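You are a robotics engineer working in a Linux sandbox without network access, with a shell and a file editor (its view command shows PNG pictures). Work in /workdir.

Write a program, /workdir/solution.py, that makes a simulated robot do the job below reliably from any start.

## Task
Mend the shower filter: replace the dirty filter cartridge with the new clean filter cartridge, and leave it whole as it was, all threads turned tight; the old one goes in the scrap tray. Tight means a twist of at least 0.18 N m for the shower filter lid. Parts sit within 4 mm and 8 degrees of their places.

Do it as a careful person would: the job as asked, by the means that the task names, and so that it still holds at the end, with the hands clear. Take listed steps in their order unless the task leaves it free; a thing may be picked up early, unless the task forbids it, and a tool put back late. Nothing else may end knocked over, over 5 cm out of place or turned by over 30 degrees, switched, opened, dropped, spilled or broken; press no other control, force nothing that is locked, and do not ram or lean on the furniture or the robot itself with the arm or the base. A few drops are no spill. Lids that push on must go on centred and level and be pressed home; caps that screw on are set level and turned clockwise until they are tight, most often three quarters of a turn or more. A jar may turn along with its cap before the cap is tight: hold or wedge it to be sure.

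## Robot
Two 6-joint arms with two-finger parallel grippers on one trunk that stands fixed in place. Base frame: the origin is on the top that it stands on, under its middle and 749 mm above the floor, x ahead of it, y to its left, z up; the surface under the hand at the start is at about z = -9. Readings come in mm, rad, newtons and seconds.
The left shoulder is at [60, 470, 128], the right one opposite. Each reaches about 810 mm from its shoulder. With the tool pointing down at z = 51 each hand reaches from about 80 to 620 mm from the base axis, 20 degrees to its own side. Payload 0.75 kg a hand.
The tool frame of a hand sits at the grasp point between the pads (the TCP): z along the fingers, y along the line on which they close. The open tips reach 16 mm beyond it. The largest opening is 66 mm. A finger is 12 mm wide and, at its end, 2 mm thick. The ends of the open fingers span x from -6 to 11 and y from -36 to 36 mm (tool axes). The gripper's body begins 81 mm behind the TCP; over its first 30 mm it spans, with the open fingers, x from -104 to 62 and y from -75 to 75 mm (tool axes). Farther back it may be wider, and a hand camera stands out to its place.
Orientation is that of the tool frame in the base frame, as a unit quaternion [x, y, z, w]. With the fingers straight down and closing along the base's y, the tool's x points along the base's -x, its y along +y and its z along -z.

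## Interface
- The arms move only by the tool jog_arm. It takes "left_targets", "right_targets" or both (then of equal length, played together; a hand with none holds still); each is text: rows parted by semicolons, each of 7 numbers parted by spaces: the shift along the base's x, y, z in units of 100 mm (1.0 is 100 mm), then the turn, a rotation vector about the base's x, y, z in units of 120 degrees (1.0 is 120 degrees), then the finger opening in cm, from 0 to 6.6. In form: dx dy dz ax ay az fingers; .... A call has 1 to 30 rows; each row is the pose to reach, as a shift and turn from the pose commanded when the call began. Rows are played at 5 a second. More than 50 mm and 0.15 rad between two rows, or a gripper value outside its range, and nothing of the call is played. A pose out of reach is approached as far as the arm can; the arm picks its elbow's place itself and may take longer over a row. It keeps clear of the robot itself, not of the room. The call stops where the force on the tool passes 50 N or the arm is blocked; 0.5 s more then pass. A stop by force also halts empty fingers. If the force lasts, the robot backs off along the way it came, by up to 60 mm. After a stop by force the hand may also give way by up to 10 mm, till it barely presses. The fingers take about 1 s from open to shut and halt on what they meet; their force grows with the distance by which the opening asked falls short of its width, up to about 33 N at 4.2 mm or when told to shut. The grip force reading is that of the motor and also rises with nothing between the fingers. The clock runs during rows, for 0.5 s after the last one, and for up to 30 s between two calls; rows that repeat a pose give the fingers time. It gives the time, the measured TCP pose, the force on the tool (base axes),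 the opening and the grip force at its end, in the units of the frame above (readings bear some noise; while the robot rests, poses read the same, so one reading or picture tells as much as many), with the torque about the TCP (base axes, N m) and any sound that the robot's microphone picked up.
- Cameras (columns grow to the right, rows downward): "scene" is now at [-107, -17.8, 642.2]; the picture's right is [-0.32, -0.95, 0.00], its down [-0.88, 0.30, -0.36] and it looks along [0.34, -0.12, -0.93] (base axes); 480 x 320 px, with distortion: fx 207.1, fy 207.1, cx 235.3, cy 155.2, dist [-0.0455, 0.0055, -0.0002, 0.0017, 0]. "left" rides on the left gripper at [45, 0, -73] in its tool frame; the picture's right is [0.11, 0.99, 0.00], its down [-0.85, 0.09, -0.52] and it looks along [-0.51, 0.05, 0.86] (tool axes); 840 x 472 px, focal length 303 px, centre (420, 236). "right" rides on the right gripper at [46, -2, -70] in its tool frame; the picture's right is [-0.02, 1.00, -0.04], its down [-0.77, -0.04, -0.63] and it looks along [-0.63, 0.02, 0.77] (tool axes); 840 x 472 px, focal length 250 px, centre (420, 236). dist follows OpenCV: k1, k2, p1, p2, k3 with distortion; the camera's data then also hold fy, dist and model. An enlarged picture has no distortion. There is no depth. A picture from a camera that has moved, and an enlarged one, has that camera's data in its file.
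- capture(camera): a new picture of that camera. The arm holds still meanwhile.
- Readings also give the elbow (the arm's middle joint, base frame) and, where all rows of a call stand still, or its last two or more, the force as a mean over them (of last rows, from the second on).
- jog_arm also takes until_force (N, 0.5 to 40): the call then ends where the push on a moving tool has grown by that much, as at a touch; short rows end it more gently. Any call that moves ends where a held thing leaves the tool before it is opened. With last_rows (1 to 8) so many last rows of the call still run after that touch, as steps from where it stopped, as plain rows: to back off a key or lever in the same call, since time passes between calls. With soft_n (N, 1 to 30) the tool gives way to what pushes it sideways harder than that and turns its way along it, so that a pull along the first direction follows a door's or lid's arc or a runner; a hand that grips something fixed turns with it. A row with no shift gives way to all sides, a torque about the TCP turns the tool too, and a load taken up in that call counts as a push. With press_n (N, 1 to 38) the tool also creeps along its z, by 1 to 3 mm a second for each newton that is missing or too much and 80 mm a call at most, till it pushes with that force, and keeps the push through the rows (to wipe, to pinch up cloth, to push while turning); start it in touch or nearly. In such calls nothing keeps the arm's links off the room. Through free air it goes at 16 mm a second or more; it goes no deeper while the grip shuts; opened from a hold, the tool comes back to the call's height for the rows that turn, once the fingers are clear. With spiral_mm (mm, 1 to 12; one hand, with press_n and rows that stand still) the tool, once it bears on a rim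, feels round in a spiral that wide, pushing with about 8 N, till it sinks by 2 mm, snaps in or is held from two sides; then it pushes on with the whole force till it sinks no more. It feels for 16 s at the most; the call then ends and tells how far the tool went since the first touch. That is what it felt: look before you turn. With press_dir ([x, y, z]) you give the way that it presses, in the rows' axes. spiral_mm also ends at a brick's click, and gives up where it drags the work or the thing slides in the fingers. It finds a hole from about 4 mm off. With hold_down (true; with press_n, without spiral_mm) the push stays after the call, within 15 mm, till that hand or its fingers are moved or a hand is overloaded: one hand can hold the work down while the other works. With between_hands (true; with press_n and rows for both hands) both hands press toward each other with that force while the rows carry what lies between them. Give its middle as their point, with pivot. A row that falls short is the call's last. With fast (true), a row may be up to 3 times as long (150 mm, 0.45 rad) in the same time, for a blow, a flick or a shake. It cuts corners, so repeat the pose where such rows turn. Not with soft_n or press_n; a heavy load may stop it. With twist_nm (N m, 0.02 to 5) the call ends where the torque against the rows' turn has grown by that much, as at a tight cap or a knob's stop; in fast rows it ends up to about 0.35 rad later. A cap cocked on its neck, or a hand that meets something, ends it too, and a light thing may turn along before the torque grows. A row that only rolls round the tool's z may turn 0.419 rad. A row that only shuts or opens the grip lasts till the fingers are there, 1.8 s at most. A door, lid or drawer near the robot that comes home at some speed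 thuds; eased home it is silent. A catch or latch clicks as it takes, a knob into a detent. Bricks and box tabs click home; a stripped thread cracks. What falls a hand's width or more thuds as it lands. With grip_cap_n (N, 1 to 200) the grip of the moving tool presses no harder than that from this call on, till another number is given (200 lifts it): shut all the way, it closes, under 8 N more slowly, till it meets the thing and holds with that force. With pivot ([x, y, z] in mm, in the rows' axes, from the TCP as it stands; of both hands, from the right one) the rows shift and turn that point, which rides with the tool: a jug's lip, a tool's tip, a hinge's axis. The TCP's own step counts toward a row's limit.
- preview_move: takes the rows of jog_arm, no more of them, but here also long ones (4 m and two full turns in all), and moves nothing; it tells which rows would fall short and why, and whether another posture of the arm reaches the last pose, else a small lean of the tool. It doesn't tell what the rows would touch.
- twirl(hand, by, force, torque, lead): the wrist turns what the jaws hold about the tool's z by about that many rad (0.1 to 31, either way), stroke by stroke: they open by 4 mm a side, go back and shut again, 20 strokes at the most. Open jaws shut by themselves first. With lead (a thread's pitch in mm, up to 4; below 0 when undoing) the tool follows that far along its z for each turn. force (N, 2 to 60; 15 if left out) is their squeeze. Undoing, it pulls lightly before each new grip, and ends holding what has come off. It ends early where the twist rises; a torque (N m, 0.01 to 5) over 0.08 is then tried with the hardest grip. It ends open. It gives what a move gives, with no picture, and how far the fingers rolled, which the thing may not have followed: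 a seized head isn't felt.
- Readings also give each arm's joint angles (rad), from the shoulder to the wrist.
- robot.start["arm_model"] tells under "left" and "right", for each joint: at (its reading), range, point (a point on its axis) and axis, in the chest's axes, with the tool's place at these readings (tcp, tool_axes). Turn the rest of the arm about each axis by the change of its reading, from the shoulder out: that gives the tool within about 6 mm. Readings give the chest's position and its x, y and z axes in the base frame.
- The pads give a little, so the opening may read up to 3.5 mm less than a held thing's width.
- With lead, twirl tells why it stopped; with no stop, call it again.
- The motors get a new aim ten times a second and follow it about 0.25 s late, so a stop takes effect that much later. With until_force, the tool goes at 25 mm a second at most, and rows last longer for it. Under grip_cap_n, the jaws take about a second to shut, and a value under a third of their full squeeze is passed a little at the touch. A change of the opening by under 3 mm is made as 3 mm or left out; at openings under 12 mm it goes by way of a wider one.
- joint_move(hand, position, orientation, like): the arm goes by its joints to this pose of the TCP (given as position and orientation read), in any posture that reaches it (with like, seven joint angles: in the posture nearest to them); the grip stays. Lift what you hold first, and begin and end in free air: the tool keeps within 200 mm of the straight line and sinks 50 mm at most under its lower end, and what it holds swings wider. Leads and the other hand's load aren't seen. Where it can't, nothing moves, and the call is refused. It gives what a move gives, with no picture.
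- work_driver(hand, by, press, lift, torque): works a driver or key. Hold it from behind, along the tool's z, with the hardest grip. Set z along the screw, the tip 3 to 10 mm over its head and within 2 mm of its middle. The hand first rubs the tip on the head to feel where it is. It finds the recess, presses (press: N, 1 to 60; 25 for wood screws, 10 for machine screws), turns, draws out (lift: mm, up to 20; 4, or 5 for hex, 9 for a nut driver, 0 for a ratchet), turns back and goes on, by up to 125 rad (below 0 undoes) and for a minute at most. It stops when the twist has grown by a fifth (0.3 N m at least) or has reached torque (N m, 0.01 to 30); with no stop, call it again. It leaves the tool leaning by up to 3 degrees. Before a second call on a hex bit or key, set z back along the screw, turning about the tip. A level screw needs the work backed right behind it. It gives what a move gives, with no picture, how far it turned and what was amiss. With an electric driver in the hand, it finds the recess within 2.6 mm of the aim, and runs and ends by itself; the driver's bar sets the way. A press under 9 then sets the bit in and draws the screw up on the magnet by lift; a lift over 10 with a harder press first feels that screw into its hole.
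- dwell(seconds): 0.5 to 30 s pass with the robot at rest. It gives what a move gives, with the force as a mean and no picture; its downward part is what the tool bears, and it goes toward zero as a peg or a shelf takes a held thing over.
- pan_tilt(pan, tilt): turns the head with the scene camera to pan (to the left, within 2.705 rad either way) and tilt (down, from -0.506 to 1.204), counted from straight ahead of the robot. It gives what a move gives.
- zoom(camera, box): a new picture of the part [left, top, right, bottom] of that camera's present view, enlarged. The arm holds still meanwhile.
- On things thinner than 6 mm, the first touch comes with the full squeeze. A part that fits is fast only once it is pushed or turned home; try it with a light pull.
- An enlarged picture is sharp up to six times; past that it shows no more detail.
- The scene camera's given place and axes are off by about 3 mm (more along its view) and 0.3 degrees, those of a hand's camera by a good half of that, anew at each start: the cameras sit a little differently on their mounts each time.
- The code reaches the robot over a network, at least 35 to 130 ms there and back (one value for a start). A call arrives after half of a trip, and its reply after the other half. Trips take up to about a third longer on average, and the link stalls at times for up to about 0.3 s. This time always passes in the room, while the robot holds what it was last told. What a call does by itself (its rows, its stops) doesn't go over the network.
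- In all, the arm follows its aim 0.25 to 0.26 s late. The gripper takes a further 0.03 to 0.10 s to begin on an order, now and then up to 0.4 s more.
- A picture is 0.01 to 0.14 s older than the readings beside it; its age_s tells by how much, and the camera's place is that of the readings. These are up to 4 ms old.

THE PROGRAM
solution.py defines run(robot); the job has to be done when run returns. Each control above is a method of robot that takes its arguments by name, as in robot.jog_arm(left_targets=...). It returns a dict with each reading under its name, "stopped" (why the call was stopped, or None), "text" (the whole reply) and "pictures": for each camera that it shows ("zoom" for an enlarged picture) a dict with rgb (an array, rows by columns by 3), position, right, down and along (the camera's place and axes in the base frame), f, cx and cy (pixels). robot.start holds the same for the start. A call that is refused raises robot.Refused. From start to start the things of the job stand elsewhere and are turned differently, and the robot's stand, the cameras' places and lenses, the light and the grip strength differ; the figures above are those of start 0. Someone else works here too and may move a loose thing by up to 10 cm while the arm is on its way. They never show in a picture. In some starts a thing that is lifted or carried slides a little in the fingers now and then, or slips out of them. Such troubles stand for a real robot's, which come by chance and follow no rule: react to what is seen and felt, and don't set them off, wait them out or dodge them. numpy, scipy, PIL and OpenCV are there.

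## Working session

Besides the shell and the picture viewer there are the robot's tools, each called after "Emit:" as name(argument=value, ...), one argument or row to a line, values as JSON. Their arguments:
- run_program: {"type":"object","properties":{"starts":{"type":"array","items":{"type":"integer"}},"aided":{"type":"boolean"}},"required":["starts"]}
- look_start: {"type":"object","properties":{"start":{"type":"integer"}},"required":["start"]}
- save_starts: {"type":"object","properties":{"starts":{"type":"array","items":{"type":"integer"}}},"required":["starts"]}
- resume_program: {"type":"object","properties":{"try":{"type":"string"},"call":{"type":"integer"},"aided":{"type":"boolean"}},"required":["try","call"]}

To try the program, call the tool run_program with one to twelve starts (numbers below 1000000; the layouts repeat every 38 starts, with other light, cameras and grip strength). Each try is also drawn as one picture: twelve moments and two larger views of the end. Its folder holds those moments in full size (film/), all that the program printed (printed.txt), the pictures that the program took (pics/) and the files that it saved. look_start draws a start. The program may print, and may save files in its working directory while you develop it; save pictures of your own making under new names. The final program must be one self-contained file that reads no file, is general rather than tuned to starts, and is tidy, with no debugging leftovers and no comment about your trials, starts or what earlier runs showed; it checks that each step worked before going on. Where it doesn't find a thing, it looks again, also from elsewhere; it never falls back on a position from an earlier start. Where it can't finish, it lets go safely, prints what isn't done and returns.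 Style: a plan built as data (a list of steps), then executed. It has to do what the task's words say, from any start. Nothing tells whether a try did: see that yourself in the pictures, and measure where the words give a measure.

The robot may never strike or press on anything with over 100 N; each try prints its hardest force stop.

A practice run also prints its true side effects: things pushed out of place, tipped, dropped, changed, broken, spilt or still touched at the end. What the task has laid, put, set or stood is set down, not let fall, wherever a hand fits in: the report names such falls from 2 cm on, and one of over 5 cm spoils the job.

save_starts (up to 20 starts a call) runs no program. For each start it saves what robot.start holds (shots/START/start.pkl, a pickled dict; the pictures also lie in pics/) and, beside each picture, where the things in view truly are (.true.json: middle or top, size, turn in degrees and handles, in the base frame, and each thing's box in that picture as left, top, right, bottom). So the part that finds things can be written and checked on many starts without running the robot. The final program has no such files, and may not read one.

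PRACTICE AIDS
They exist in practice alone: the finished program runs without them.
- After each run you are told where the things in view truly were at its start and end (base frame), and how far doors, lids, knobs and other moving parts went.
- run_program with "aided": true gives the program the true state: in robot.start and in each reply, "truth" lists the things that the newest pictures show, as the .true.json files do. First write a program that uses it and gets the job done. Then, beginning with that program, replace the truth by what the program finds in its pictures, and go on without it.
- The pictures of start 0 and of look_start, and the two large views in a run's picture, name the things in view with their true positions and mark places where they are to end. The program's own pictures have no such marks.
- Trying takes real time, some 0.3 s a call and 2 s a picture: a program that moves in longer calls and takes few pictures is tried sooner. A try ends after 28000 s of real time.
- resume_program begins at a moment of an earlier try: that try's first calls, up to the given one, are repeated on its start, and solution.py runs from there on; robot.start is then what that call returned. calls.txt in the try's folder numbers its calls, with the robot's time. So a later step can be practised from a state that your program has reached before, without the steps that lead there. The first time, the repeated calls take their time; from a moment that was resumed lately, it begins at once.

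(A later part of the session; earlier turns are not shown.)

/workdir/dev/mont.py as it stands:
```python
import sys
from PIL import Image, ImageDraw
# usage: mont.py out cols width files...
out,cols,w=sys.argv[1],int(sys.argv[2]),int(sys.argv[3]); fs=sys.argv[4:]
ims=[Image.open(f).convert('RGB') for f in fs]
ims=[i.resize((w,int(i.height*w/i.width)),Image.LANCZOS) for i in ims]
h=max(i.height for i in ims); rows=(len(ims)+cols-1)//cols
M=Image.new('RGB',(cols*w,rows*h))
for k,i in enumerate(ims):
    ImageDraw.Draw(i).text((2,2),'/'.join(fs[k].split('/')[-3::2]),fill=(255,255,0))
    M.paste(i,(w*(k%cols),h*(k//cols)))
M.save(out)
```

Emit:
run_program(
  starts=[1,9,12,39],
  aided=true,
)

```text
start 1: the program ran to its end; ended at 159 s after 107 calls; force stops 0; side effects: sf new is still touched; picture: runs/006_start1/film.png
truly, at the start (base frame, mm): shower filter housing middle [200.0, 39.0, 41.0], turned 75.0 degrees; clean filter cartridge middle [222.0, 189.0, 50.0], turned 126.0 degrees; shower filter lid middle [200.0, 39.0, 108.0], turned -173.0 degrees; dirty filter cartridge middle [200.0, 39.0, 65.0], turned 75.0 degrees; scrap tray top [88.0, -157.0, 3.0], turned 80.0 degrees; scrap tray middle [88.0, -157.0, 13.0], turned 80.0 degrees
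truly, at the end (base frame, mm): shower filter housing middle [200.0, 39.0, 41.0], turned 75.0 degrees; clean filter cartridge middle [328.0, 201.0, 116.0], turned 162.0 degrees; shower filter lid middle [200.0, 39.0, 108.0], turned -173.0 degrees; dirty filter cartridge middle [200.0, 39.0, 65.0], turned 75.0 degrees; scrap tray top [88.0, -157.0, 3.0], turned 80.0 degrees; scrap tray middle [88.0, -157.0, 13.0], turned 80.0 degrees
 [0.02, -0.12, 0.03] w 37.4
73 left go [384.3 200.1 179.4] err [ 2.1  0.6 -6.5] [-0.1  1.8 -0.4] F [-1.4, 1.1, -5.4] [-0.16, 0.01, 0.1] w 37.4
76 left go [445.2 349.7 257.7] err [ 4.3 -3.9  2.3] [0.2 0.3 0.7] F [6.0, -1.6, 1.1] [0.1, 0.06, 0.09] w 37.4
77 left go [371.1 371.1 129.6] err [0.6 4.5 7.8] [ 0.3 -1.5  0.1] F [1.5, 1.4, 2.2] [-0.02, -0.16, -0.01] w 37.4
78 left go [313.7 249.9 159.6] err [-3.2  3.2 -6.5] [ 0.4  0.9 -0. ] F [-4.7, 7.0, -3.8] [-0.12, -0.02, -0.12] w 37.4
81 left go [404.2  59.3 192.1] err [ 3.  -0.5 -4.8] [0.3 0.9 0.4] F [-7.9, 6.8, -0.3] [0.06, 0.1, -0.02] w 37.4
82 left go [437.3 187.4 189.8] err [ 1.5 -4.7 -2.8] [-0.9  0.4 -0.1] F [9.0, -5.1, -1.0] [-0.09, 0.06, 0.19] w 37.4
83 left go [470.4 342.  249.4] err [-1.  -1.   6.7] [ 1.9  0.7 -1.3] F [-11.5, 4.1, -6.5] [-0.05, -0.05, -0.14] w 37.4
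86 left go [383.9  48.1 233.7] err [-0.2  3.5 -0.8] [ 0.1  0.2 -0.3] F [-5.1, 10.1, -2.6] [0.04, 0.1, -0.04] w 37.4
87 left go [436.8 191.5 155. ] err [-5.  -2.1  7.5] [-1.3  1.4 -0.4] F [-2.2, 0.3, 2.1] [0.07, -0.06, 0.11] w 37.4
88 left go [447.   99.2 176.8] err [ 0.5  3.7 -5.3] [ 0.6 -0.  -0.3] F [-8.2, 7.4, -2.4] [0.09, 0.09, -0.1] w 37.4
91 left go [305.4 323.7 205.9] err [ 1.6  0.4 -0.4] [ 0.9 -0.3 -0.5] F [6.5, -4.1, 3.0] [-0.06, -0.07, -0.08] w 37.4
92 left go [408.1 311.7 241.5] err [-4.3 -0.5 -3.2] [-0.2  1.2  0.5] F [-9.7, 3.3, -5.3] [-0.12, -0.05, 0.1] w 37.4
93 left go [455.2 195.4 163.2] err [1.6 2.5 2.1] [ 0.7 -0.5  1. ] F [0.6, -0.8, 3.7] [0.15, 0.16, 0.02] w 37.4
96 left go [468.6 207.5 200.3] err [ 0.1 -4.6  4.7] [-0.9  0.6  0.1] F [-5.6, 0.6, 1.1] [0.11, 0.03, 0.12] w 37.4
97 left go [456.5 136.8 239.8] err [ 0.5  3.2 -3. ] [ 0.3  0.2 -0.7] F [-8.9, 6.4, -4.0] [-0.09, -0.1, 0.04] w 37.4
98 left go [349.4  37.7 163.8] err [ 4.8 -1.1  8.8] [-0.8 -0.6  0.4] F [0.8, -1.0, 2.6] [-0.03, 0.05, -0.11] w 37.4
101 left go [287.2 221.6 207.7] err [-1.5 -3.6  5.7] [-0.1  0.9 -0.2] F [1.3, 0.5, -5.2] [-0.12, 0.0, 0.1] w 37.4
102 left go [221.1 233.2 172.7] err [ 4.3 -2.1  6.8] [-1.   0.2  0.1] F [5.1, -6.2, 2.7] [0.08, 0.05, 0.09] w 37.4
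103 left go [372.7 260.1 160.4] err [-3.2  1.6  3.2] [ 0.8 -0.6  0.4] F [1.9, 0.4, 3.5] [-0.02, 0.09, -0.09] w 37.4
106 left go [311.2 215.4 143.5] err [ 5.7  1.9 -1.3] [0.2 0.1 1. ] F [2.0, -1.7, -3.4] [0.1, 0.0, 0.11] w 37.4
107  {'housing': ([200.0, 39.0, 41.0], 75.0, 0), 'clean': ([328.0, 201.0, 116.0], 162.0, 41), 'lid': ([200.0, 39.0, 108.0], -173.0, 0), 'dirty': ([200.0, 39.0, 65.0], 75.0, 0)}

start 9: the program ran to its end; ended at 144 s after 98 calls; force stops 0; side effects: sf new is still touched; picture: runs/006_start9/film.png
truly, at the start (base frame, mm): shower filter housing middle [111.0, 0.0, 37.0], turned 105.0 degrees; clean filter cartridge middle [202.0, 188.0, 45.0], turned -126.0 degrees; shower filter lid middle [111.0, 0.0, 98.0], turned 105.0 degrees; scrap tray top [158.0, -169.0, 3.0], turned -161.0 degrees; scrap tray middle [158.0, -169.0, 14.0], turned -161.0 degrees
truly, at the end (base frame, mm): shower filter housing middle [111.0, 0.0, 37.0], turned 105.0 degrees; clean filter cartridge middle [338.0, 205.0, 116.0], turned -100.0 degrees; shower filter lid middle [111.0, 0.0, 98.0], turned 105.0 degrees; scrap tray top [158.0, -169.0, 3.0], turned -161.0 degrees; scrap tray middle [158.0, -169.0, 14.0], turned -161.0 degrees
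1.9] [-4.  -3.7 26.1] F [-5.0, 4.4, 0.2] [-0.04, -0.14, 0.06] w 31.7
64 left go [384.3 200.1 179.4] err [ 1.  -0.9 -6.2] [-0.1  1.4 -0.6] F [-2.1, -0.1, -4.7] [-0.12, -0.08, 0.08] w 31.7
67 left go [445.2 349.7 257.7] err [ 6.4 -2.6  1.8] [-0.2  0.2  0.8] F [4.9, -1.5, 2.3] [0.11, 0.03, 0.06] w 31.7
68 left go [371.1 371.1 129.6] err [-2.4  3.4  6.1] [ 0.6 -1.  -0.2] F [0.2, 1.5, 2.5] [-0.01, -0.1, -0.02] w 31.7
69 left go [313.7 249.9 159.6] err [-2.7  1.7 -6.2] [0.3 1.  0.3] F [-4.4, 4.1, -2.4] [-0.11, -0.03, -0.01] w 31.7
72 left go [404.2  59.3 192.1] err [ 1.4  1.4 -4.9] [ 0.1  0.6 -0.1] F [-5.8, 5.3, -0.3] [0.08, 0.11, -0.04] w 31.7
73 left go [437.3 187.4 189.8] err [ 2.2 -6.2 -2.2] [-0.4  0.5 -0.1] F [6.7, -3.7, -1.6] [-0.1, 0.05, 0.16] w 31.7
74 left go [470.4 342.  249.4] err [-2.5  0.9  6.2] [ 2.   0.6 -1. ] F [-9.2, 2.6, -4.4] [-0.11, -0.02, -0.11] w 31.7
77 left go [383.9  48.1 233.7] err [-4.   2.9  0.4] [-0.   0.2 -0.4] F [-4.0, 7.5, -1.6] [0.06, 0.1, 0.14] w 31.7
78 left go [436.8 191.5 155. ] err [-2.  -3.1  3.8] [-0.9  1.1 -0.6] F [-5.6, 1.3, 1.0] [0.1, -0.01, 0.11] w 31.7
79 left go [447.   99.2 176.8] err [ 1.1  3.7 -3.9] [ 0.   0.  -0.2] F [-6.8, 6.2, -1.2] [0.08, 0.13, -0.1] w 31.7
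82 left go [305.4 323.7 205.9] err [ 0.8 -2.3  0.1] [ 0.7 -0.3 -0.8] F [5.0, -4.4, 1.3] [-0.03, -0.09, -0.02] w 31.7
83 left go [408.1 311.7 241.5] err [-2.   1.3 -1.3] [-0.6  1.1  0.3] F [-7.3, 1.9, -4.8] [0.02, -0.11, 0.13] w 31.7
84 left go [455.2 195.4 163.2] err [2.1 3.4 2.5] [ 0.8 -0.1  0.6] F [2.3, 0.9, 2.8] [0.09, 0.14, -0.01] w 31.7
87 left go [468.6 207.5 200.3] err [-2.  -4.6  2.5] [-1.1  0.3 -0.3] F [-5.7, 1.1, 0.7] [0.09, 0.04, 0.09] w 31.7
88 left go [456.5 136.8 239.8] err [ 2.2  2.9 -2. ] [ 0.2 -0.  -0.1] F [-7.5, 6.0, -3.6] [-0.08, -0.09, 0.01] w 31.7
89 left go [349.4  37.7 163.8] err [ 2.9 -1.4  6.6] [-0.2 -0.6  0.3] F [-0.4, -0.2, 3.5] [0.11, -0.03, 0.12] w 31.7
92 left go [287.2 221.6 207.7] err [ 0.1 -1.6  1. ] [-0.2  0.7 -0.1] F [0.2, 0.3, -3.8] [-0.04, -0.05, 0.1] w 31.7
93 left go [221.1 233.2 172.7] err [ 1.4 -0.8  6.3] [-0.8  0.2  0.1] F [4.4, -4.4, 0.5] [0.05, 0.0, 0.08] w 31.7
94 left go [372.7 260.1 160.4] err [-1.7  2.2  1. ] [ 0.9 -0.5  0.7] F [-0.6, 2.1, 2.2] [0.01, 0.06, 0.04] w 31.5
97 left go [311.2 215.4 143.5] err [6.2 0.8 0.7] [-0.   0.2  1.3] F [3.3, -6.5, -1.0] [0.09, 0.03, 0.1] w 31.5
98  {'housing': ([111.0, 0.0, 37.0], 105.0, 0), 'clean': ([338.0, 205.0, 116.0], -100.0, 36), 'lid': ([111.0, 0.0, 98.0], 105.0, 0)}

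start 12: the program ran to its end; ended at 149 s after 98 calls; force stops 0; side effects: sf new is still touched; picture: runs/006_start12/film.png
truly, at the start (base frame, mm): shower filter housing middle [132.0, 137.0, 32.0], turned 74.0 degrees; clean filter cartridge middle [238.0, 145.0, 41.0], turned -79.0 degrees; shower filter lid middle [132.0, 137.0, 96.0], turned 74.0 degrees; dirty filter cartridge middle [132.0, 137.0, 55.0], turned 74.0 degrees; scrap tray top [189.0, -146.0, -4.0], turned 88.0 degrees; scrap tray middle [189.0, -146.0, 6.0], turned 88.0 degrees
truly, at the end (base frame, mm): shower filter housing middle [132.0, 137.0, 32.0], turned 74.0 degrees; clean filter cartridge middle [338.0, 210.0, 116.0], turned -54.0 degrees; shower filter lid middle [132.0, 137.0, 96.0], turned 74.0 degrees; dirty filter cartridge middle [132.0, 137.0, 55.0], turned 74.0 degrees; scrap tray top [189.0, -146.0, -4.0], turned 88.0 degrees; scrap tray middle [189.0, -146.0, 6.0], turned 88.0 degrees
0.04] w 33.8
64 left go [384.3 200.1 179.4] err [ 1.9 -0.4 -6. ] [-0.4  1.4 -0.5] F [-2.8, 1.2, -4.2] [-0.16, -0.04, 0.09] w 33.8
67 left go [445.2 349.7 257.7] err [ 5.4 -1.7  1.1] [-0.2  0.1  0.8] F [8.0, -0.7, 2.0] [0.09, 0.03, 0.12] w 33.8
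68 left go [371.1 371.1 129.6] err [-1.6  1.6  7.3] [ 0.5 -0.6 -0.1] F [2.1, 0.9, 3.0] [-0.01, 0.05, -0.09] w 33.8
69 left go [313.7 249.9 159.6] err [-4.2  2.5 -5.8] [ 0.4  0.5 -0.1] F [-4.8, 6.2, -3.7] [-0.12, -0.05, -0.03] w 33.8
72 left go [404.2  59.3 192.1] err [ 3.6  0.4 -7.5] [ 0.2  0.5 -0.1] F [-6.5, 5.6, 0.6] [0.04, 0.09, -0.16] w 33.4
73 left go [437.3 187.4 189.8] err [ 3.1 -4.1  1.1] [-1.2  0.7  0.2] F [8.4, -4.5, -0.2] [-0.07, 0.02, 0.18] w 33.4
74 left go [470.4 342.  249.4] err [-3.3 -1.8  4.7] [ 2.   1.  -1.4] F [-9.3, 3.2, -6.8] [0.02, -0.12, -0.12] w 33.4
77 left go [383.9  48.1 233.7] err [-4.1  3.5 -0. ] [-0.3  0.4 -0.6] F [-3.5, 10.4, -3.7] [-0.14, 0.05, -0.04] w 33.4
78 left go [436.8 191.5 155. ] err [-1.2 -1.7  7.4] [-1.   0.8 -0.5] F [-2.8, 0.1, 1.7] [0.05, -0.11, 0.08] w 33.4
79 left go [447.   99.2 176.8] err [-0.3  4.  -6.9] [0.7 0.4 0.1] F [-6.9, 7.1, -1.3] [0.08, 0.08, -0.11] w 33.4
82 left go [305.4 323.7 205.9] err [ 2.7 -2.   0.2] [ 0.5  0.1 -0.3] F [5.3, -4.5, 2.8] [-0.1, -0.06, -0.08] w 33.4
83 left go [408.1 311.7 241.5] err [-3.9  1.1 -2.9] [-0.4  1.2  0.3] F [-9.0, 2.5, -4.8] [-0.07, -0.08, 0.11] w 33.4
84 left go [455.2 195.4 163.2] err [3.7 3.1 3. ] [ 0.8 -0.6  0.9] F [2.4, -0.4, 4.5] [0.12, 0.12, -0.03] w 33.4
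87 left go [468.6 207.5 200.3] err [-1.  -4.   2.8] [-1.3  0.8 -0.4] F [-7.9, 1.9, 0.2] [0.08, -0.02, 0.12] w 33.4
88 left go [456.5 136.8 239.8] err [ 2.2  3.  -0.2] [ 0.1 -0.4 -0.3] F [-7.8, 6.1, -4.5] [-0.08, -0.12, -0.02] w 33.4
89 left go [349.4  37.7 163.8] err [ 1.9 -1.2  8.8] [-0.6 -0.4  0.6] F [1.5, -1.0, 2.8] [-0.08, 0.05, -0.08] w 33.4
92 left go [287.2 221.6 207.7] err [ 0.1 -3.7  1.9] [-0.2  1.   0.1] F [0.1, 1.2, -4.6] [-0.12, 0.01, 0.06] w 33.4
93 left go [221.1 233.2 172.7] err [ 3.9 -1.9  6.7] [-1.1  0.1  0.1] F [5.1, -5.0, 1.7] [-0.03, -0.07, 0.1] w 33.4
94 left go [372.7 260.1 160.4] err [-2.6  2.7  1.6] [ 1.  -0.2  0.3] F [0.1, 2.2, 2.7] [-0.02, 0.06, -0.13] w 33.4
97 left go [311.2 215.4 143.5] err [ 5.6 -0.   1.3] [-0.6 -0.   1.3] F [4.9, -5.4, -0.8] [0.1, 0.02, 0.14] w 33.4
98  {'housing': ([132.0, 137.0, 32.0], 74.0, 0), 'clean': ([338.0, 210.0, 116.0], -54.0, 32), 'lid': ([132.0, 137.0, 96.0], 74.0, 0), 'dirty': ([132.0, 137.0, 55.0], 74.0, 0)}

start 39: the program ran to its end; ended at 159 s after 107 calls; force stops 0; side effects: sf new is still touched; picture: runs/006_start39/film.png
truly, at the start (base frame, mm): shower filter housing middle [200.0, 39.0, 41.0], turned 75.0 degrees; clean filter cartridge middle [222.0, 189.0, 50.0], turned 126.0 degrees; shower filter lid middle [200.0, 39.0, 108.0], turned -173.0 degrees; dirty filter cartridge middle [200.0, 39.0, 65.0], turned 75.0 degrees; scrap tray top [88.0, -157.0, 3.0], turned 80.0 degrees; scrap tray middle [88.0, -157.0, 13.0], turned 80.0 degrees
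truly, at the end (base frame, mm): shower filter housing middle [200.0, 39.0, 41.0], turned 75.0 degrees; clean filter cartridge middle [328.0, 198.0, 119.0], turned 162.0 degrees; shower filter lid middle [200.0, 39.0, 108.0], turned -173.0 degrees; dirty filter cartridge middle [200.0, 39.0, 65.0], turned 75.0 degrees; scrap tray top [88.0, -157.0, 3.0], turned 80.0 degrees; scrap tray middle [88.0, -157.0, 13.0], turned 80.0 degrees
7, 0.09] w 37.4
73 left go [384.3 200.1 179.4] err [ 0.7 -1.5 -7.2] [-0.3  1.9 -0.3] F [-0.8, 0.2, -6.9] [-0.22, 0.0, 0.07] w 37.4
76 left go [445.2 349.7 257.7] err [ 5.9 -2.6  3.8] [-0.2 -0.1  0.8] F [5.3, -0.6, 2.8] [0.08, 0.04, 0.1] w 37.4
77 left go [371.1 371.1 129.6] err [-1.4  2.   4.8] [ 0.2 -0.7 -0.1] F [1.7, 1.4, 3.3] [-0.04, 0.1, -0.09] w 37.4
78 left go [313.7 249.9 159.6] err [-3.6  3.  -6.3] [0.5 0.8 0. ] F [-5.1, 6.5, -3.8] [-0.06, -0.01, -0.1] w 37.4
81 left go [404.2  59.3 192.1] err [ 1.2  0.5 -5.4] [0.1 0.8 0.1] F [-7.0, 6.2, 0.1] [0.08, 0.11, -0.06] w 37.4
82 left go [437.3 187.4 189.8] err [ 3.4 -5.1 -0.6] [-0.6  0.1 -0.1] F [8.7, -4.3, -2.0] [-0.08, 0.01, 0.15] w 37.4
83 left go [470.4 342.  249.4] err [-3.3  0.3  5.4] [ 2.1  0.9 -0.9] F [-9.6, 2.8, -6.7] [-0.07, -0.06, -0.12] w 37.4
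86 left go [383.9  48.1 233.7] err [-4.   4.7 -1.2] [ 0.2  0.4 -0.5] F [-5.1, 10.5, -2.8] [0.15, 0.11, 0.01] w 37.4
87 left go [436.8 191.5 155. ] err [-2.2 -5.7  7.4] [-1.3  1.  -0.4] F [-2.2, 0.8, 2.5] [0.05, -0.02, 0.11] w 37.4
88 left go [447.   99.2 176.8] err [-0.4  5.6 -8. ] [ 0.8  0.4 -0.1] F [-8.0, 6.5, -2.8] [0.05, 0.11, -0.13] w 37.4
91 left go [305.4 323.7 205.9] err [-0.4 -2.9  0.9] [ 0.4  0.  -0.4] F [7.5, -5.5, 2.5] [-0.08, -0.07, -0.06] w 37.4
92 left go [408.1 311.7 241.5] err [-2.9  1.7 -3.3] [-0.2  1.3  0.7] F [-9.4, 2.6, -5.3] [-0.13, -0.11, 0.08] w 37.4
93 left go [455.2 195.4 163.2] err [3.3 2.8 3.4] [ 0.6 -0.7  0.7] F [1.9, -0.3, 3.5] [0.12, 0.13, -0.02] w 37.4
96 left go [468.6 207.5 200.3] err [-1.7 -3.9  2.1] [-0.7  1.   0.1] F [-8.2, 1.6, 0.2] [0.08, 0.03, 0.12] w 37.4
97 left go [456.5 136.8 239.8] err [ 3.   3.2 -1.9] [ 0.2 -0.2 -0.1] F [-7.6, 5.4, -5.1] [-0.09, -0.11, -0.04] w 37.4
98 left go [349.4  37.7 163.8] err [ 4.3 -2.6  9.8] [-0.8 -1.   0.1] F [1.3, -0.7, 3.9] [-0.05, 0.02, -0.1] w 37.4
101 left go [287.2 221.6 207.7] err [-1.2 -2.2  2.5] [-0.2  0.9 -0.3] F [-0.9, 0.8, -5.3] [-0.18, -0.01, 0.12] w 37.4
102 left go [221.1 233.2 172.7] err [ 2.7 -2.2  8.4] [-1.5  0.1  0. ] F [3.7, -5.7, 1.4] [-0.04, -0.14, 0.09] w 37.4
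103 left go [372.7 260.1 160.4] err [-1.8  3.7  0.4] [1.2 0.  0.7] F [-0.3, 2.3, 2.0] [-0.04, 0.08, -0.12] w 37.4
106 left go [311.2 215.4 143.5] err [ 6.1 -0.8  1.8] [-0.3 -0.1  1.2] F [5.1, -5.7, -0.3] [0.08, 0.01, 0.13] w 37.4
107  {'housing': ([200.0, 39.0, 41.0], 75.0, 0), 'clean': ([328.0, 198.0, 119.0], 162.0, 42), 'lid': ([200.0, 39.0, 108.0], -173.0, 0), 'dirty': ([200.0, 39.0, 65.0], 75.0, 0)}
```

```bash
cd /workdir; cat > dev/kin.py <<'E'
import numpy as np
from scipy.spatial.transform import Rotation as Rot
R0=np.array([[0,0,1],[0,1,0],[-1,0,0.]])
OFF=np.array([[0,0,0],[0,0,0],[59.55,0,300],[200,0,0],[100,0,0],[0,0,0],[199.75,0,0.]])
AX=[2,1,1,0,1,0]
def rot(ax,a):
    c,s=np.cos(a),np.sin(a); R=np.zeros(np.shape(a)+(3,3)); i,j=(ax+1)%3,(ax+2)%3
    R[...,ax,ax]=1;R[...,i,i]=c;R[...,j,j]=c;R[...,i,j]=-s;R[...,j,i]=s; return R
def getq(l,h):
    q=np.array(l[h+'_joint angles'])[[0,1,3,4,5,6]]
    if h=='left': q=q*[-1,1,1,-1,1,-1]
    return q
def fk(h,q,frames=False):
    q=np.array(q)-[0,0,np.pi/2,0,0,0]
    p=np.zeros(q.shape[:-1]+(3,))+[60,470 if h=='left' else -470,128]; R=np.eye(3); F=[]
    for i in range(6):
        p=p+R@OFF[i]; R=R@rot(AX[i],q[...,i]); F.append((p,R))
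    if frames: return F
    return p+R@OFF[6],R@R0
E
cat > dev/fitk.py <<'E'
import pickle,sys; sys.path.insert(0,'dev')
from kin import *
from scipy.optimize import least_squares
np.set_printoptions(precision=2,suppress=True,linewidth=200)
for run in sys.argv[1:]:
    st,log=pickle.load(open(f'runs/{run}/log.pkl','rb')); h='left'
    D=[]
    for n,k,r,l in log:
        if n=='jog_arm' and l[h+'_gripper_width']<50:
            t=[t for t in r['truth'] if t['name'].startswith('clean')]
            if t and l[h+'_position'][2]>105: D.append((getq(l,h),l[h+'_position'],Rot.from_quat(l[h+'_orientation']).as_matrix(),t[0]['centre'],t[0]['tilt'],l[h+'_ft_force']+l[h+'_wrist_torque'],l[h+'_gripper_width']))
    q,p,R,c,tilt,W,gw=map(np.array,zip(*D))
    p0,Rn=fk(h,q); print(run,len(q),'fk-read',(p0-p).mean(0),(p0-p).std(0),gw.min(),gw.max())
    F=fk(h,q,True)
    m=[.8,.79,.32,.41,.12,.7]; com=[[0,0,0],[20,0,226],[105,0,0],[51,0,0],[47,0,10],[100,0,20]]
    tau=np.zeros_like(q); fr=np.zeros_like(q)
    for i in range(6):
        a=F[i][1][:,:,AX[i]]
        for j in range(i,6): tau[:,i]+=(np.cross(F[j][0]+F[j][1]@com[j]-F[i][0],[0,0,-9.81e-3*m[j]])*a).sum(1)
        fr[:,i]=((np.cross(p-F[i][0],W[:,:3])/1000+W[:,3:])*a).sum(1)
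    def res(x,mode):
        dq=np.radians(x[3:9])+0*q
        if mode>=1: dq[:,1:5]+=np.radians(x[9:13])*tau[:,1:5]
        if mode>=2: dq[:,[0,3,4]]+=np.radians(x[13:16])*np.tanh(fr[:,[0,3,4]]/fr.std(0)[[0,3,4]]*2)
        if mode>=3: dq[:,[3,4]]+=np.radians(x[16:18])*np.tanh(tau[:,[3,4]]/.03)
        pp,RR=fk(h,q+dq)
        return np.r_[((pp+RR@x[:3])-(p0+Rn@x[:3])+(p+R@x[:3])-c).ravel(),x[3:]*.05]
    e=np.einsum('nij,ni->nj',R,c-p); print(' raw',e.mean(0),e.std(0))
    for mode in range(4):
        s=least_squares(res,np.zeros(18),args=(mode,)); print(' ',mode,s.x,s.fun[:-15].reshape(-1,3).std(0))
E
python3 dev/fitk.py 006_start1 006_start9 006_start12 006_start39; ls runs/006_start1/pics/*png; python3 dev/mont.py dev/v.png 2 840 $(ls runs/006_start1/pics/*png | sed -n '4,9p')
```

```text
006_start1 85 fk-read [-0.05  0.02 -0.08] [0.23 0.29 0.39] 37.4 37.4
 raw [ 6.58 -2.15 31.23] [5.85 4.18 1.53]
  0 [ 4.4  -0.11 33.54 -0.46 -0.65  0.69 -0.25 -1.62  0.18  0.    0.    0.    0.    0.    0.    0.    0.    0.  ] [0.73 1.3  0.77]
  1 [ 4.12 -0.23 34.05 -0.46 -1.06  0.39 -0.22 -1.65  0.19  0.06  0.1   0.62 -0.14  0.    0.    0.    0.    0.  ] [0.72 1.28 0.67]
  2 [ 4.07 -0.2  34.09 -0.46 -1.08  0.42 -0.21 -1.64  0.09  0.06  0.1   0.57 -0.11 -0.06 -0.02  0.01  0.    0.  ] [0.68 1.26 0.66]
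  3 [ 4.03 -0.19 34.03 -0.46 -1.05  0.38 -0.21 -1.64  0.07  0.06  0.11  0.59 -0.22 -0.05 -0.02  0.02 -0.    0.05] [0.66 1.27 0.66]
006_start9 85 fk-read [-0.04  0.02 -0.1 ] [0.24 0.26 0.34] 31.5 32.2
 raw [-2.01 -4.64 32.32] [6.58 7.08 3.15]
  0 [-0.36 -0.62 29.7  -1.19  0.83 -0.62  4.12  0.94 -0.38  0.    0.    0.    0.    0.    0.    0.    0.    0.  ] [1.12 1.69 3.2 ]
  1 [-0.25 -0.69 29.83 -1.19  0.75  0.51  4.16  0.89 -0.37  0.01 -0.27  0.03 -0.28  0.    0.    0.    0.    0.  ] [1.15 1.69 3.13]
  2 [-0.24 -0.65 29.86 -1.19  0.76  0.62  4.17  0.89 -0.32  0.01 -0.3   0.07 -0.26  0.01  0.17 -0.02  0.    0.  ] [1.12 1.71 3.11]
  3 [-0.74 -0.55 29.61 -1.19  0.82  0.66  4.19  0.9  -0.5   0.   -0.3  -0.55 -0.43  0.02  0.16 -0.02  0.28  0.13] [1.07 1.71 3.1 ]
006_start12 85 fk-read [-0.04 -0.01 -0.07] [0.27 0.25 0.34] 33.4 33.8
 raw [-1.56  1.26 34.29] [3.99 1.73 0.74]
  0 [-1.32 -0.21 32.7   0.27  0.37 -0.25  0.15  0.8  -0.33  0.    0.    0.    0.    0.    0.    0.    0.    0.  ] [1.08 1.32 1.94]
  1 [-1.01 -0.19 32.58  0.27  0.43  0.41  0.18  0.77 -0.28 -0.01 -0.15 -0.32 -0.41  0.    0.    0.    0.    0.  ] [1.08 1.32 1.88]
  2 [-0.98 -0.16 32.61  0.26  0.45  0.48  0.19  0.77 -0.27 -0.02 -0.17 -0.25 -0.39 -0.01  0.16 -0.    0.    0.  ] [1.06 1.33 1.85]
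  3 [-1.27 -0.09 32.45  0.26  0.49  0.48  0.2   0.78 -0.33 -0.02 -0.17 -0.56 -0.53 -0.    0.16 -0.    0.14  0.09] [1.06 1.32 1.85]
006_start39 85 fk-read [-0.05  0.04 -0.11] [0.23 0.26 0.31] 37.4 37.4
 raw [ 7.64 -2.11 31.82] [5.86 4.3  1.54]
  0 [ 5.51 -0.03 34.22 -0.48 -0.67  0.69 -0.23 -1.63  0.31  0.    0.    0.    0.    0.    0.    0.    0.    0.  ] [0.77 1.32 0.75]
  1 [ 5.11 -0.17 34.89 -0.47 -1.19  0.43 -0.19 -1.66  0.09  0.07  0.1   0.83 -0.12  0.    0.    0.    0.    0.  ] [0.76 1.3  0.57]
  2 [ 5.13 -0.14 34.93 -0.47 -1.19  0.46 -0.2  -1.66  0.09  0.07  0.09  0.82 -0.1  -0.04  0.03  0.01  0.    0.  ] [0.73 1.3  0.57]
  3 [ 5.22 -0.16 34.9  -0.47 -1.17  0.4  -0.21 -1.66  0.08  0.07  0.11  1.03 -0.21 -0.04  0.03  0.01 -0.08  0.04] [0.71 1.3  0.59]
runs/006_start1/pics/000_left.png
runs/006_start1/pics/000_right.png
runs/006_start1/pics/000_scene.png
runs/006_start1/pics/005_right.png
runs/006_start1/pics/006_zoom.png
runs/006_start1/pics/009_right.png
runs/006_start1/pics/018_left.png
runs/006_start1/pics/021_left.png
runs/006_start1/pics/024_left.png
runs/006_start1/pics/026_left.png
runs/006_start1/pics/131_left.png
```

View /workdir/dev/v.png

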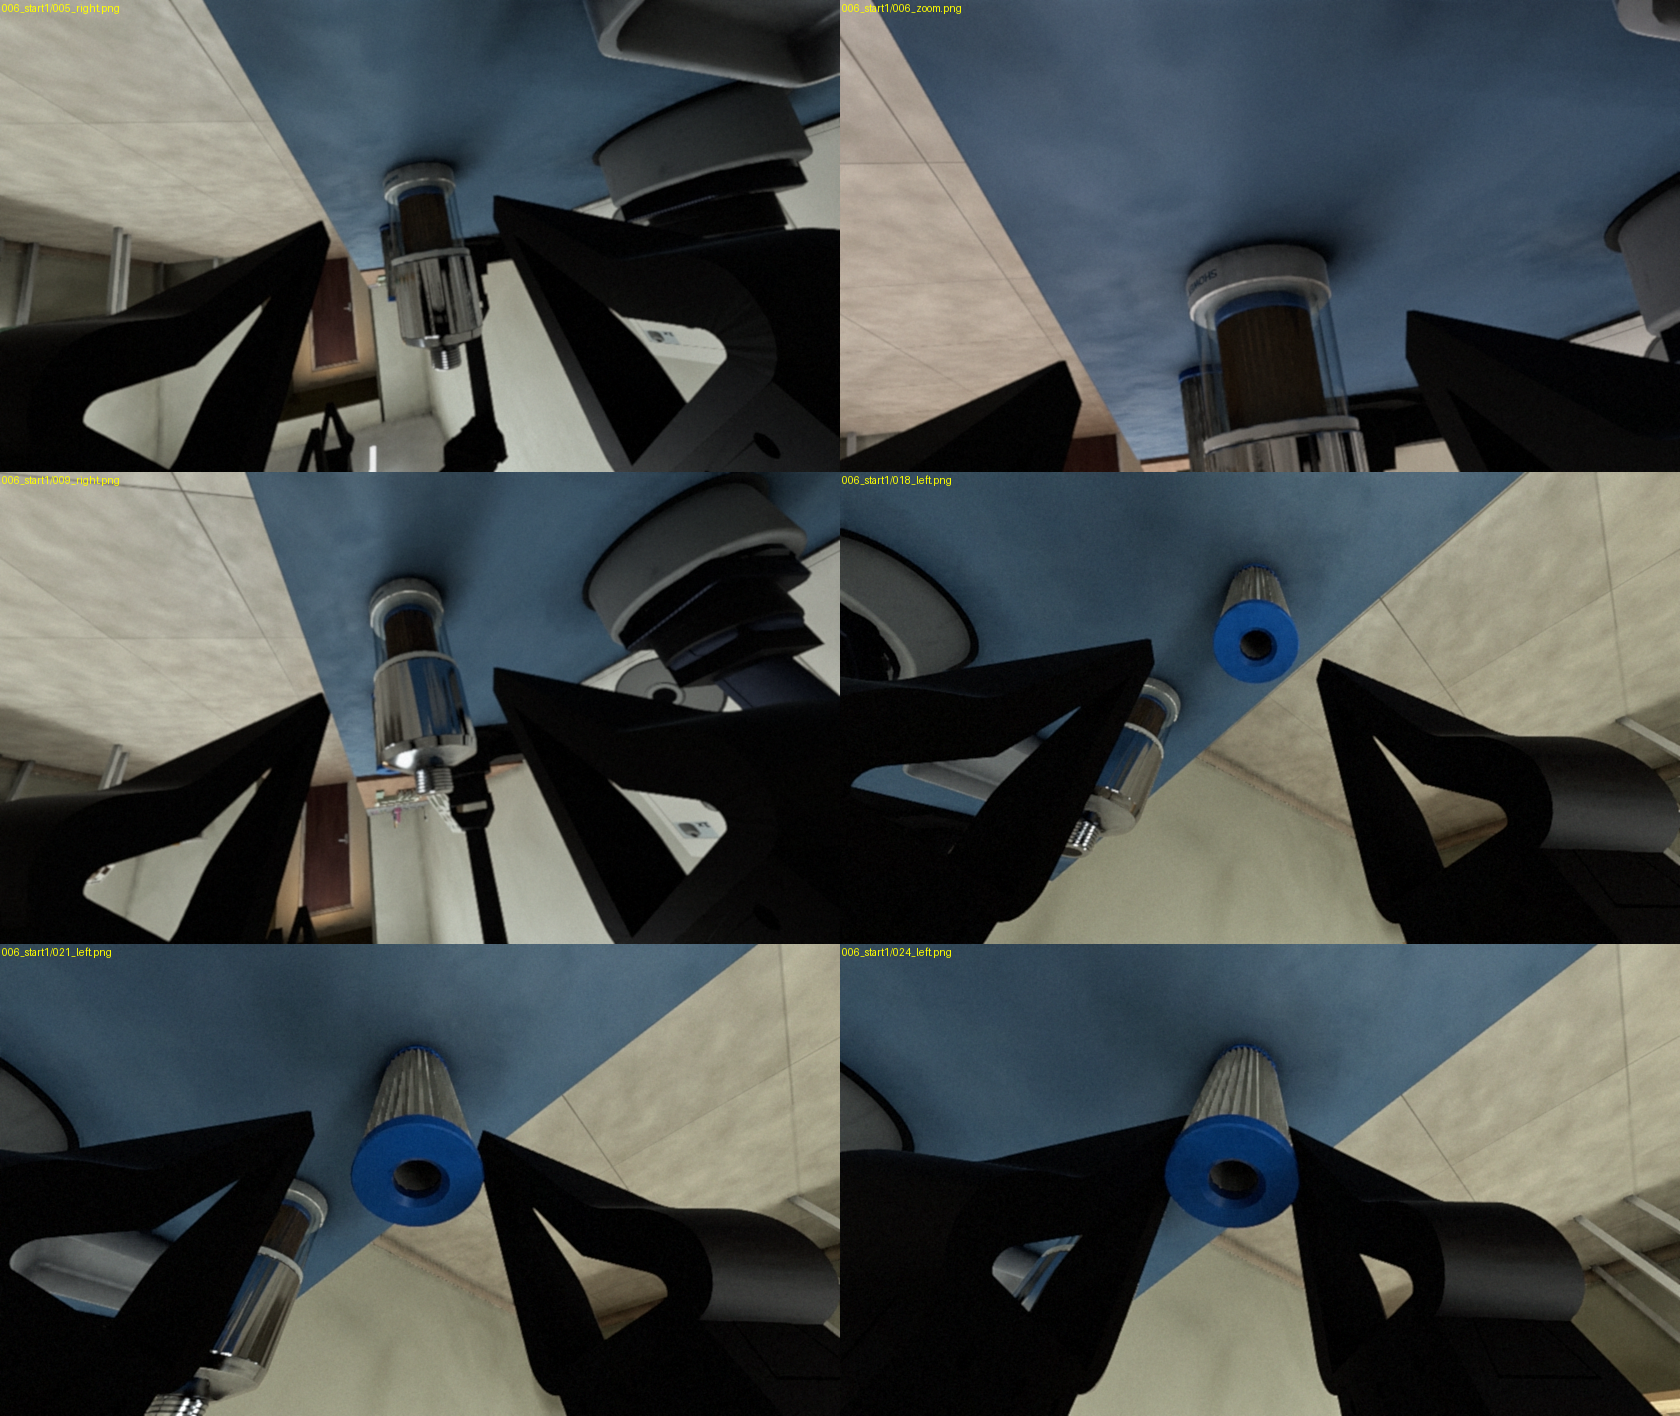

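```bash
cd /workdir && python3 - <<'E'
s=open('dev/fitk.py').read()
s=s[:s.index('    def res(')]+'''    def res(x,mode):
        dq=np.radians(x[3:9])+0*q
        if 's' in mode: dq[:,1:5]+=np.radians(x[12:16])*tau[:,1:5]
        if 'b' in mode: dq[:,[0,3,4]]+=np.radians(x[16:19])*np.tanh(fr[:,[0,3,4]]/fr.std(0)[[0,3,4]]*2)
        if 'g' in mode: dq[:,[3,4]]+=np.radians(x[19:21])*np.tanh(tau[:,[3,4]]/.03)
        if 'k' in mode: dq[:,:5]+=np.radians(x[21:26])*(q-q.mean(0))[:,:5]
        pp,RR=fk(h,q+dq)
        if 'r' in mode: pp=pp+np.cross(np.radians([x[26],x[27],0]),pp-pp.mean(0))
        return np.r_[((pp+RR@x[:3])-(p0+Rn@x[:3])+(p+R@x[:3])+x[9:12]-c).ravel(),x[3:]*.05]
    for mode in ('','s','sb','sg','k','r','sbgkr'):
        s=least_squares(res,np.zeros(28),args=(mode,)); print(' ',mode,s.fun[:-25].reshape(-1,3).std(0),s.x[:3],s.x[3:9],s.x[9:12],s.x[12:][abs(s.x[12:])>1e-4])
'''
open('dev/fitk.py','w').write(s)
E
python3 dev/fitk.py 006_start1 006_start9 006_start12 006_start39
```

```text
006_start1 85 fk-read [-0.05  0.02 -0.08] [0.23 0.29 0.39] 37.4 37.4
   [0.58 0.39 0.53] [ 4.04 -0.14 34.32] [-0.01 -0.1  -0.11 -0.05 -1.68  0.29] [-6.33  0.15 -1.13] []
  s [0.57 0.41 0.51] [ 3.98 -0.15 34.43] [-0.01 -0.08 -0.04 -0.04 -1.69  0.24] [-6.34  0.12 -0.78] [-0.   -0.01  0.16 -0.04]
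  sb [0.53 0.39 0.51] [ 3.97 -0.12 34.48] [-0.01 -0.12  0.02 -0.02 -1.69  0.2 ] [-6.3   0.02 -0.79] [ 0.   -0.02  0.15 -0.01 -0.05  0.04  0.04]
  sg [0.57 0.41 0.51] [ 3.89 -0.12 34.37] [-0.01 -0.02 -0.09 -0.04 -1.69  0.2 ] [-6.37  0.18 -0.64] [-0.01 -0.    0.13 -0.16  0.02  0.07]
  k [0.55 0.39 0.52] [ 4.24 -0.17 34.53] [-0.01  0.4  -0.65 -0.04 -1.69  0.23] [-8.38  2.05 -0.79] [-0.35 -0.34  0.   -0.04  0.01]
  r [0.58 0.4  0.52] [ 4.05 -0.14 34.32] [-0.   -0.07 -0.09 -0.05 -1.68  0.32] [-6.3   0.08 -0.73] [-0.08  0.02]
  sbgkr [0.5  0.38 0.49] [ 3.98 -0.06 34.7 ] [-0.01  1.13 -0.94 -0.01 -1.69  0.13] [-8.5   2.05  0.84] [-0.12  0.09 -0.03 -0.14 -0.04  0.04  0.03  0.06  0.05 -0.39  0.43  0.03 -0.03 -0.   -0.13 -0.04]
006_start9 85 fk-read [-0.04  0.02 -0.1 ] [0.24 0.26 0.34] 31.5 32.2
   [0.92 1.39 3.21] [-0.15 -0.3  28.43] [-1.3   0.11  0.17  4.2   1.02 -0.16] [ 4.15 -3.01 -0.89] []
  s [0.97 1.38 3.09] [-0.07 -0.53 28.63] [-1.28 -1.04  1.6   4.27  0.94 -0.16] [ 5.26 -4.18 -2.67] [ 0.13 -0.27  0.2  -0.34]
  sb [0.97 1.39 3.07] [-0.06 -0.51 28.69] [-1.28 -0.99  1.64  4.27  0.94 -0.15] [ 5.16 -4.08 -2.55] [ 0.12 -0.29  0.23 -0.33  0.01  0.12 -0.  ]
  sg [0.95 1.38 3.08] [-0.41 -0.46 28.55] [-1.28 -0.98  1.64  4.29  0.95 -0.29] [ 5.17 -4.12 -2.54] [ 0.12 -0.28 -0.26 -0.38  0.2   0.05]
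  k [0.98 1.41 3.06] [ 0.33 -0.31 29.93] [-1.31 -1.06  0.98  4.25  0.93  0.06] [ 6.55 -5.49 -2.71] [ 0.31  1.28  0.11 -0.13 -0.24]
  r [0.92 1.38 3.12] [-0.03 -0.51 29.1 ] [-1.27 -2.16 -0.28  4.2   0.96 -0.19] [  4.11  -2.95 -21.16] [2.05 1.9 ]
  sbgkr [0.93 1.36 2.96] [-0.53 -0.23 30.46] [-1.32 -0.6   0.52  4.34  0.89 -0.28] [ 7.92 -6.65 -9.45] [-0.36  0.21 -0.18 -0.52  0.03  0.07 -0.01  0.37  0.14  0.64  3.38  0.01 -0.18 -0.21  1.22  0.83]
006_start12 85 fk-read [-0.04 -0.01 -0.07] [0.27 0.25 0.34] 33.4 33.8
   [1.05 1.21 1.93] [-1.17 -0.14 32.12] [ 0.06  0.05  0.09  0.07  0.84 -0.32] [ 2.93 -0.07 -0.4 ] []
  s [1.06 1.19 1.86] [-0.96 -0.17 32.32] [ 0.06 -0.15  0.71  0.12  0.79 -0.26] [ 3.16 -0.43  0.11] [ 0.02 -0.11 -0.12 -0.46]
  sb [1.04 1.21 1.84] [-0.94 -0.13 32.37] [ 0.07 -0.1   0.77  0.12  0.8  -0.26] [ 3.08 -0.42  0.23] [ 0.02 -0.13 -0.04 -0.43 -0.01  0.14 -0.01]
  sg [1.06 1.19 1.86] [-1.2  -0.11 32.22] [ 0.06 -0.07  0.68  0.12  0.8  -0.32] [ 3.1  -0.35  0.26] [ 0.02 -0.11 -0.34 -0.59  0.11  0.08]
  k [1.   1.24 1.85] [-0.64 -0.05 33.66] [ 0.06 -0.29  0.37  0.14  0.77 -0.2 ] [ 3.11 -0.59  0.32] [ 0.08  0.32  0.04 -0.14 -0.22]
  r [1.07 1.21 1.89] [-1.08 -0.21 32.43] [ 0.07 -0.86 -0.06  0.08  0.82 -0.26] [ 2.88 -0.04 -8.35] [0.78 0.8 ]
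  sbgkr [1.   1.2  1.76] [-1.15  0.08 33.71] [ 0.04  0.57 -0.07  0.21  0.76 -0.3 ] [ 3.96 -1.31 -1.74] [-0.29  0.18 -0.55 -0.68  0.01  0.08 -0.01  0.29  0.14  0.28  2.01  0.01 -0.16 -0.17  0.51  0.38]
006_start39 85 fk-read [-0.05  0.04 -0.11] [0.23 0.26 0.31] 37.4 37.4
   [0.6  0.45 0.47] [ 5.14 -0.06 35.15] [-0.02 -0.06 -0.14 -0.04 -1.7   0.1 ] [-6.52  0.37 -0.76] []
  s [0.6  0.45 0.44] [ 4.98 -0.09 35.36] [-0.02 -0.1  -0.02 -0.01 -1.71  0.05] [-6.46  0.28 -0.33] [ 0.01 -0.01  0.38 -0.03]
  sb [0.57 0.46 0.44] [ 5.   -0.06 35.4 ] [-0.03 -0.11  0.   -0.01 -1.71  0.06] [-6.45  0.29 -0.33] [ 0.01 -0.02  0.38 -0.01 -0.03  0.04  0.02]
  sg [0.6  0.45 0.43] [ 4.98 -0.09 35.32] [-0.02 -0.04 -0.09 -0.03 -1.71  0.04] [-6.49  0.35 -0.17] [-0.    0.    0.49 -0.17 -0.04  0.07]
  k [0.59 0.43 0.46] [ 5.33 -0.08 35.35] [-0.03  0.15 -0.36 -0.03 -1.7   0.05] [-7.38  1.18 -0.51] [-0.15 -0.15 -0.03 -0.05 -0.01]
  r [0.6  0.45 0.44] [ 5.15 -0.05 35.17] [-0.02 -0.1  -0.12 -0.04 -1.7   0.1 ] [-6.49  0.26 -0.92] [-0.05  0.1 ]
  sbgkr [0.55 0.45 0.42] [ 5.12 -0.02 35.65] [-0.02  0.67 -0.44 -0.02 -1.72  0.01] [-7.44  1.11  0.9 ] [-0.1   0.04  0.32 -0.15 -0.03  0.03  0.01  0.    0.06 -0.16  0.4  -0.03 -0.03 -0.03 -0.07  0.02]
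```

```bash
cd /workdir && python3 - <<'E'
s=open('dev/fitk.py').read()
s=s[:s.index("    for mode in (")]+'''    s=least_squares(res,np.zeros(28),args=('',),loss='soft_l1',f_scale=.5); e=-np.einsum('nij,ni->nj',R,s.fun[:-25].reshape(-1,3)); print(s.x[:12])
    for k in range(3): print(' '.join('%.0f'%v for v in e[:,k]))
    RR=fk(h,q+np.radians(s.x[3:9]))[1]; print(' '.join('%.0f'%v for v in tilt-np.degrees(np.arccos(-RR[:,2,2]))))
    print([(i,g) for i,g in enumerate(gw.tolist()) if i==0 or g!=gw[i-1]], set(r['stopped'] for n,k,r,l in log), set(a for n,k,r,l in log for a in r if a not in st))
'''
open('dev/fitk2.py','w').write(s)
E
python3 dev/fitk2.py 006_start1 006_start9 006_start12; grep -h -A22 '^t:' runs/006_start1/printed.txt | grep -v right_
```

```text
006_start1 85 fk-read [-0.05  0.02 -0.08] [0.23 0.29 0.39] 37.4 37.4
[ 4.01 -0.1  34.3  -0.03 -0.08 -0.12 -0.04 -1.67  0.16 -6.31  0.31 -1.07]
-1 0 -1 -0 -0 -0 -0 -1 -1 -1 -0 -0 -0 -0 0 -2 -2 -2 -1 -0 -1 1 -1 -0 -0 -0 0 -0 -0 -0 0 -0 -1 -0 0 0 -0 -0 -0 0 0 1 0 -0 1 -0 -0 0 0 0 1 -1 -0 1 -0 1 -0 -0 -0 -0 -0 1 0 0 0 -0 1 -0 0 1 0 0 1 1 1 0 1 1 1 1 0 1 1 0 1
0 0 -0 0 0 1 1 0 -1 0 -0 0 -0 -0 -0 2 2 2 -0 0 -1 -1 0 0 -0 0 -0 -0 -0 -0 0 1 0 0 1 0 0 -0 0 0 1 -0 0 0 0 1 0 0 -0 -0 1 -0 0 0 -0 1 0 -1 -1 0 -0 -0 0 -0 -1 -0 -0 -1 -0 0 -0 -0 -1 -0 0 -0 -1 -1 -1 -0 -0 -0 0 -1 -0
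0 0 0 -1 1 0 1 -0 0 -0 0 0 0 -0 -0 -0 -1 0 -0 0 -1 0 0 0 -1 -0 0 -0 -0 -0 0 -0 0 0 -0 0 0 0 -0 0 -1 0 -1 -0 0 -0 1 0 0 -0 1 -0 0 -0 0 0 -1 -0 -0 -0 0 0 0 0 -0 0 -1 -0 -0 0 0 -0 0 0 0 -0 -0 0 -0 -0 0 -0 0 0 0
0 -2 -1 -1 -2 -1 -2 -2 -2 -2 -2 -2 -2 -2 -2 -2 -3 -2 -2 -2 -2 -2 -2 -2 -2 -2 -2 -2 -2 -2 -2 -2 -2 -2 -2 -2 -2 -2 -1 -2 -3 -3 -2 -2 -2 -2 -3 -2 -2 -3 -2 -1 -1 -1 -2 -2 -2 -1 -2 -3 -2 -2 -2 -3 -2 -2 -2 -2 -3 -2 -1 -3 -2 -2 -3 -2 -3 -2 -2 -1 -2 -2 -2 -3 -3
[(0, 37.4)] {None} {'taken', "right joints allow a turn about the tool's z of", 'right_mean force', 'left hand out of reach, approached as far as the arm can', "left joints allow a turn about the tool's z of", '2.00 times; it has an f, cx and cy of its own', 'left_mean force'}
006_start9 85 fk-read [-0.04  0.02 -0.1 ] [0.24 0.26 0.34] 31.5 32.2
[-1.17  0.28 28.25 -1.3   0.18  0.26  4.2   0.93 -0.05  3.7  -3.49  1.01]
-2 -2 -2 -2 -3 -1 -2 -2 -2 -1 -1 -2 -2 -2 -1 -0 -0 0 -1 -0 0 0 -0 0 0 -1 -1 -0 0 0 -0 -0 -0 -0 0 -0 0 -0 -0 -1 0 -0 -0 -1 -0 -0 -0 -0 -1 0 0 -0 0 -0 -2 -1 -0 -1 -0 1 0 3 3 3 5 5 5 5 5 5 5 4 5 5 5 5 6 6 6 8 7 7 8 7 8
-1 -1 -0 -1 0 -0 -1 -1 -0 -1 -1 -1 -0 -1 -0 -1 -1 -1 0 -0 0 -1 0 -1 -1 -0 -0 0 -1 -1 0 0 -0 0 -0 -1 0 1 1 1 -0 -0 0 1 -1 0 -0 -0 0 1 0 -0 0 -0 -1 0 0 -0 -0 0 -0 -1 -1 -1 0 1 1 1 1 -1 -0 1 1 -0 0 1 1 0 1 0 -0 1 1 1 1
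-0 -1 -1 -0 -1 -1 -1 -1 -1 -1 -1 -1 -1 -1 0 0 -1 -0 -1 0 -0 -0 -0 -0 0 0 0 0 -0 -0 0 0 -0 -0 -0 -0 0 -0 0 0 -1 0 -1 -1 -1 -0 -1 0 0 0 0 -0 -0 0 -0 -0 0 0 -0 -0 -0 3 2 3 4 3 3 4 4 4 4 4 4 4 3 4 4 4 3 5 5 6 6 7 6
-2 -2 -2 -2 -1 -3 -0 -1 -1 -1 -1 -0 -0 -1 -2 -3 -3 -2 -2 -2 -3 -3 -3 -3 -2 -3 -3 -2 -2 -2 -3 -2 -3 -3 -3 -3 -1 -1 -2 -2 -2 -3 -2 -3 -3 -3 -3 -3 -3 -3 -3 -1 -2 -2 -2 -2 -2 -2 -2 -6 -6 -8 -9 -10 -14 -14 -13 -13 -13 9 14 -13 -13 -13 -14 -14 -14 -14 -14 -1 5 -8 -8 -7 -8
[(0, 32.2), (1, 32.0), (10, 31.8), (14, 31.7), (81, 31.5)] {None} {'taken', "right joints allow a turn about the tool's z of", 'right_mean force', 'left hand out of reach, approached as far as the arm can', "left joints allow a turn about the tool's z of", 'left_mean force'}
006_start12 85 fk-read [-0.04 -0.01 -0.07] [0.27 0.25 0.34] 33.4 33.8
[-2.22  0.27 32.21 -0.   -0.01  0.14 -0.01  0.8  -0.14  2.98  0.12 -0.22]
-1 -0 -1 -1 -1 -1 -0 -1 -1 -1 -1 -0 -1 -1 -0 -1 -1 -1 -1 -1 -0 -0 -0 -0 0 -0 0 -0 -0 -0 -0 -0 0 -1 -1 0 -0 -1 -0 -0 0 -0 -0 -0 -1 -0 0 0 -0 -1 -1 -1 -1 -1 -1 -1 -0 -0 -0 1 -0 1 1 1 3 3 3 4 3 5 5 4 5 5 5 6 5 6 6 5 6 6 6 6 6
-1 -0 -0 -0 -0 1 -0 -1 0 -0 0 -0 -0 -0 -0 -2 -1 -2 -0 0 0 0 1 0 -0 -0 0 1 -0 -0 0 -0 0 0 -0 -0 -0 0 1 1 0 -0 0 -0 0 -0 -0 -0 -0 0 0 1 1 1 1 -1 -0 -0 0 1 0 -1 -0 -1 -0 0 0 -0 0 -0 0 -0 -1 -1 1 -0 -0 1 -0 -0 -0 -0 -1 -1 0
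-0 -0 0 -0 -0 1 -0 0 0 -0 0 1 0 -0 -0 0 0 -0 0 0 1 0 0 -0 0 -0 -0 0 0 0 -0 1 -0 0 0 -0 -0 -0 -0 0 -0 -1 -0 -0 0 -0 -0 -0 0 -0 0 -0 -0 0 1 -1 0 -0 0 0 0 0 -0 0 1 1 1 1 0 1 0 1 1 1 1 1 2 1 2 1 2 1 2 1 1
-0 0 1 1 1 0 1 1 1 1 1 1 0 0 0 1 1 1 0 1 0 1 1 0 0 0 1 0 -0 -0 0 -0 0 0 1 0 0 -0 0 1 0 0 1 1 0 0 0 0 1 1 0 1 1 1 1 1 1 1 0 -1 -1 -1 -1 -1 -5 -8 -8 -8 -8 10 9 -11 -11 -10 -11 -11 -11 -11 -11 -4 -0 -11 -11 -11 -11
[(0, 33.8), (59, 33.4)] {None} {'taken', "right joints allow a turn about the tool's z of", 'right_mean force', 'left hand out of reach, approached as far as the arm can', "left joints allow a turn about the tool's z of", 'left_mean force'}
t: 23.7
left_position: [222.0, 189.1, 84.3]
left_orientation: [0.5, 0.866, 0.001, 0.0]
left_ft_force: [2.3, -3.7, 4.1]
left_mean force: [1.4, -3.16, 3.82]
left_wrist_torque: [0.18, 0.03, -0.06]
left_gripper_width: 37.4
left_grip_force: 33.0
left_joint angles: [1.049, 0.005, 0.0, 2.065, -0.002, 1.072, 0.002]
left_elbow: [90.1, 416.7, 428.1]
left joints allow a turn about the tool's z of: [2.967, -2.967]
chest position: [0.0, -0.1, 128.0]
chest axes: [[1.0, 0.0, 0.0], [0.0, 1.0, 0.0], [0.0, 0.0, 1.0]]
head pan, tilt: [0.176, 1.178]
```

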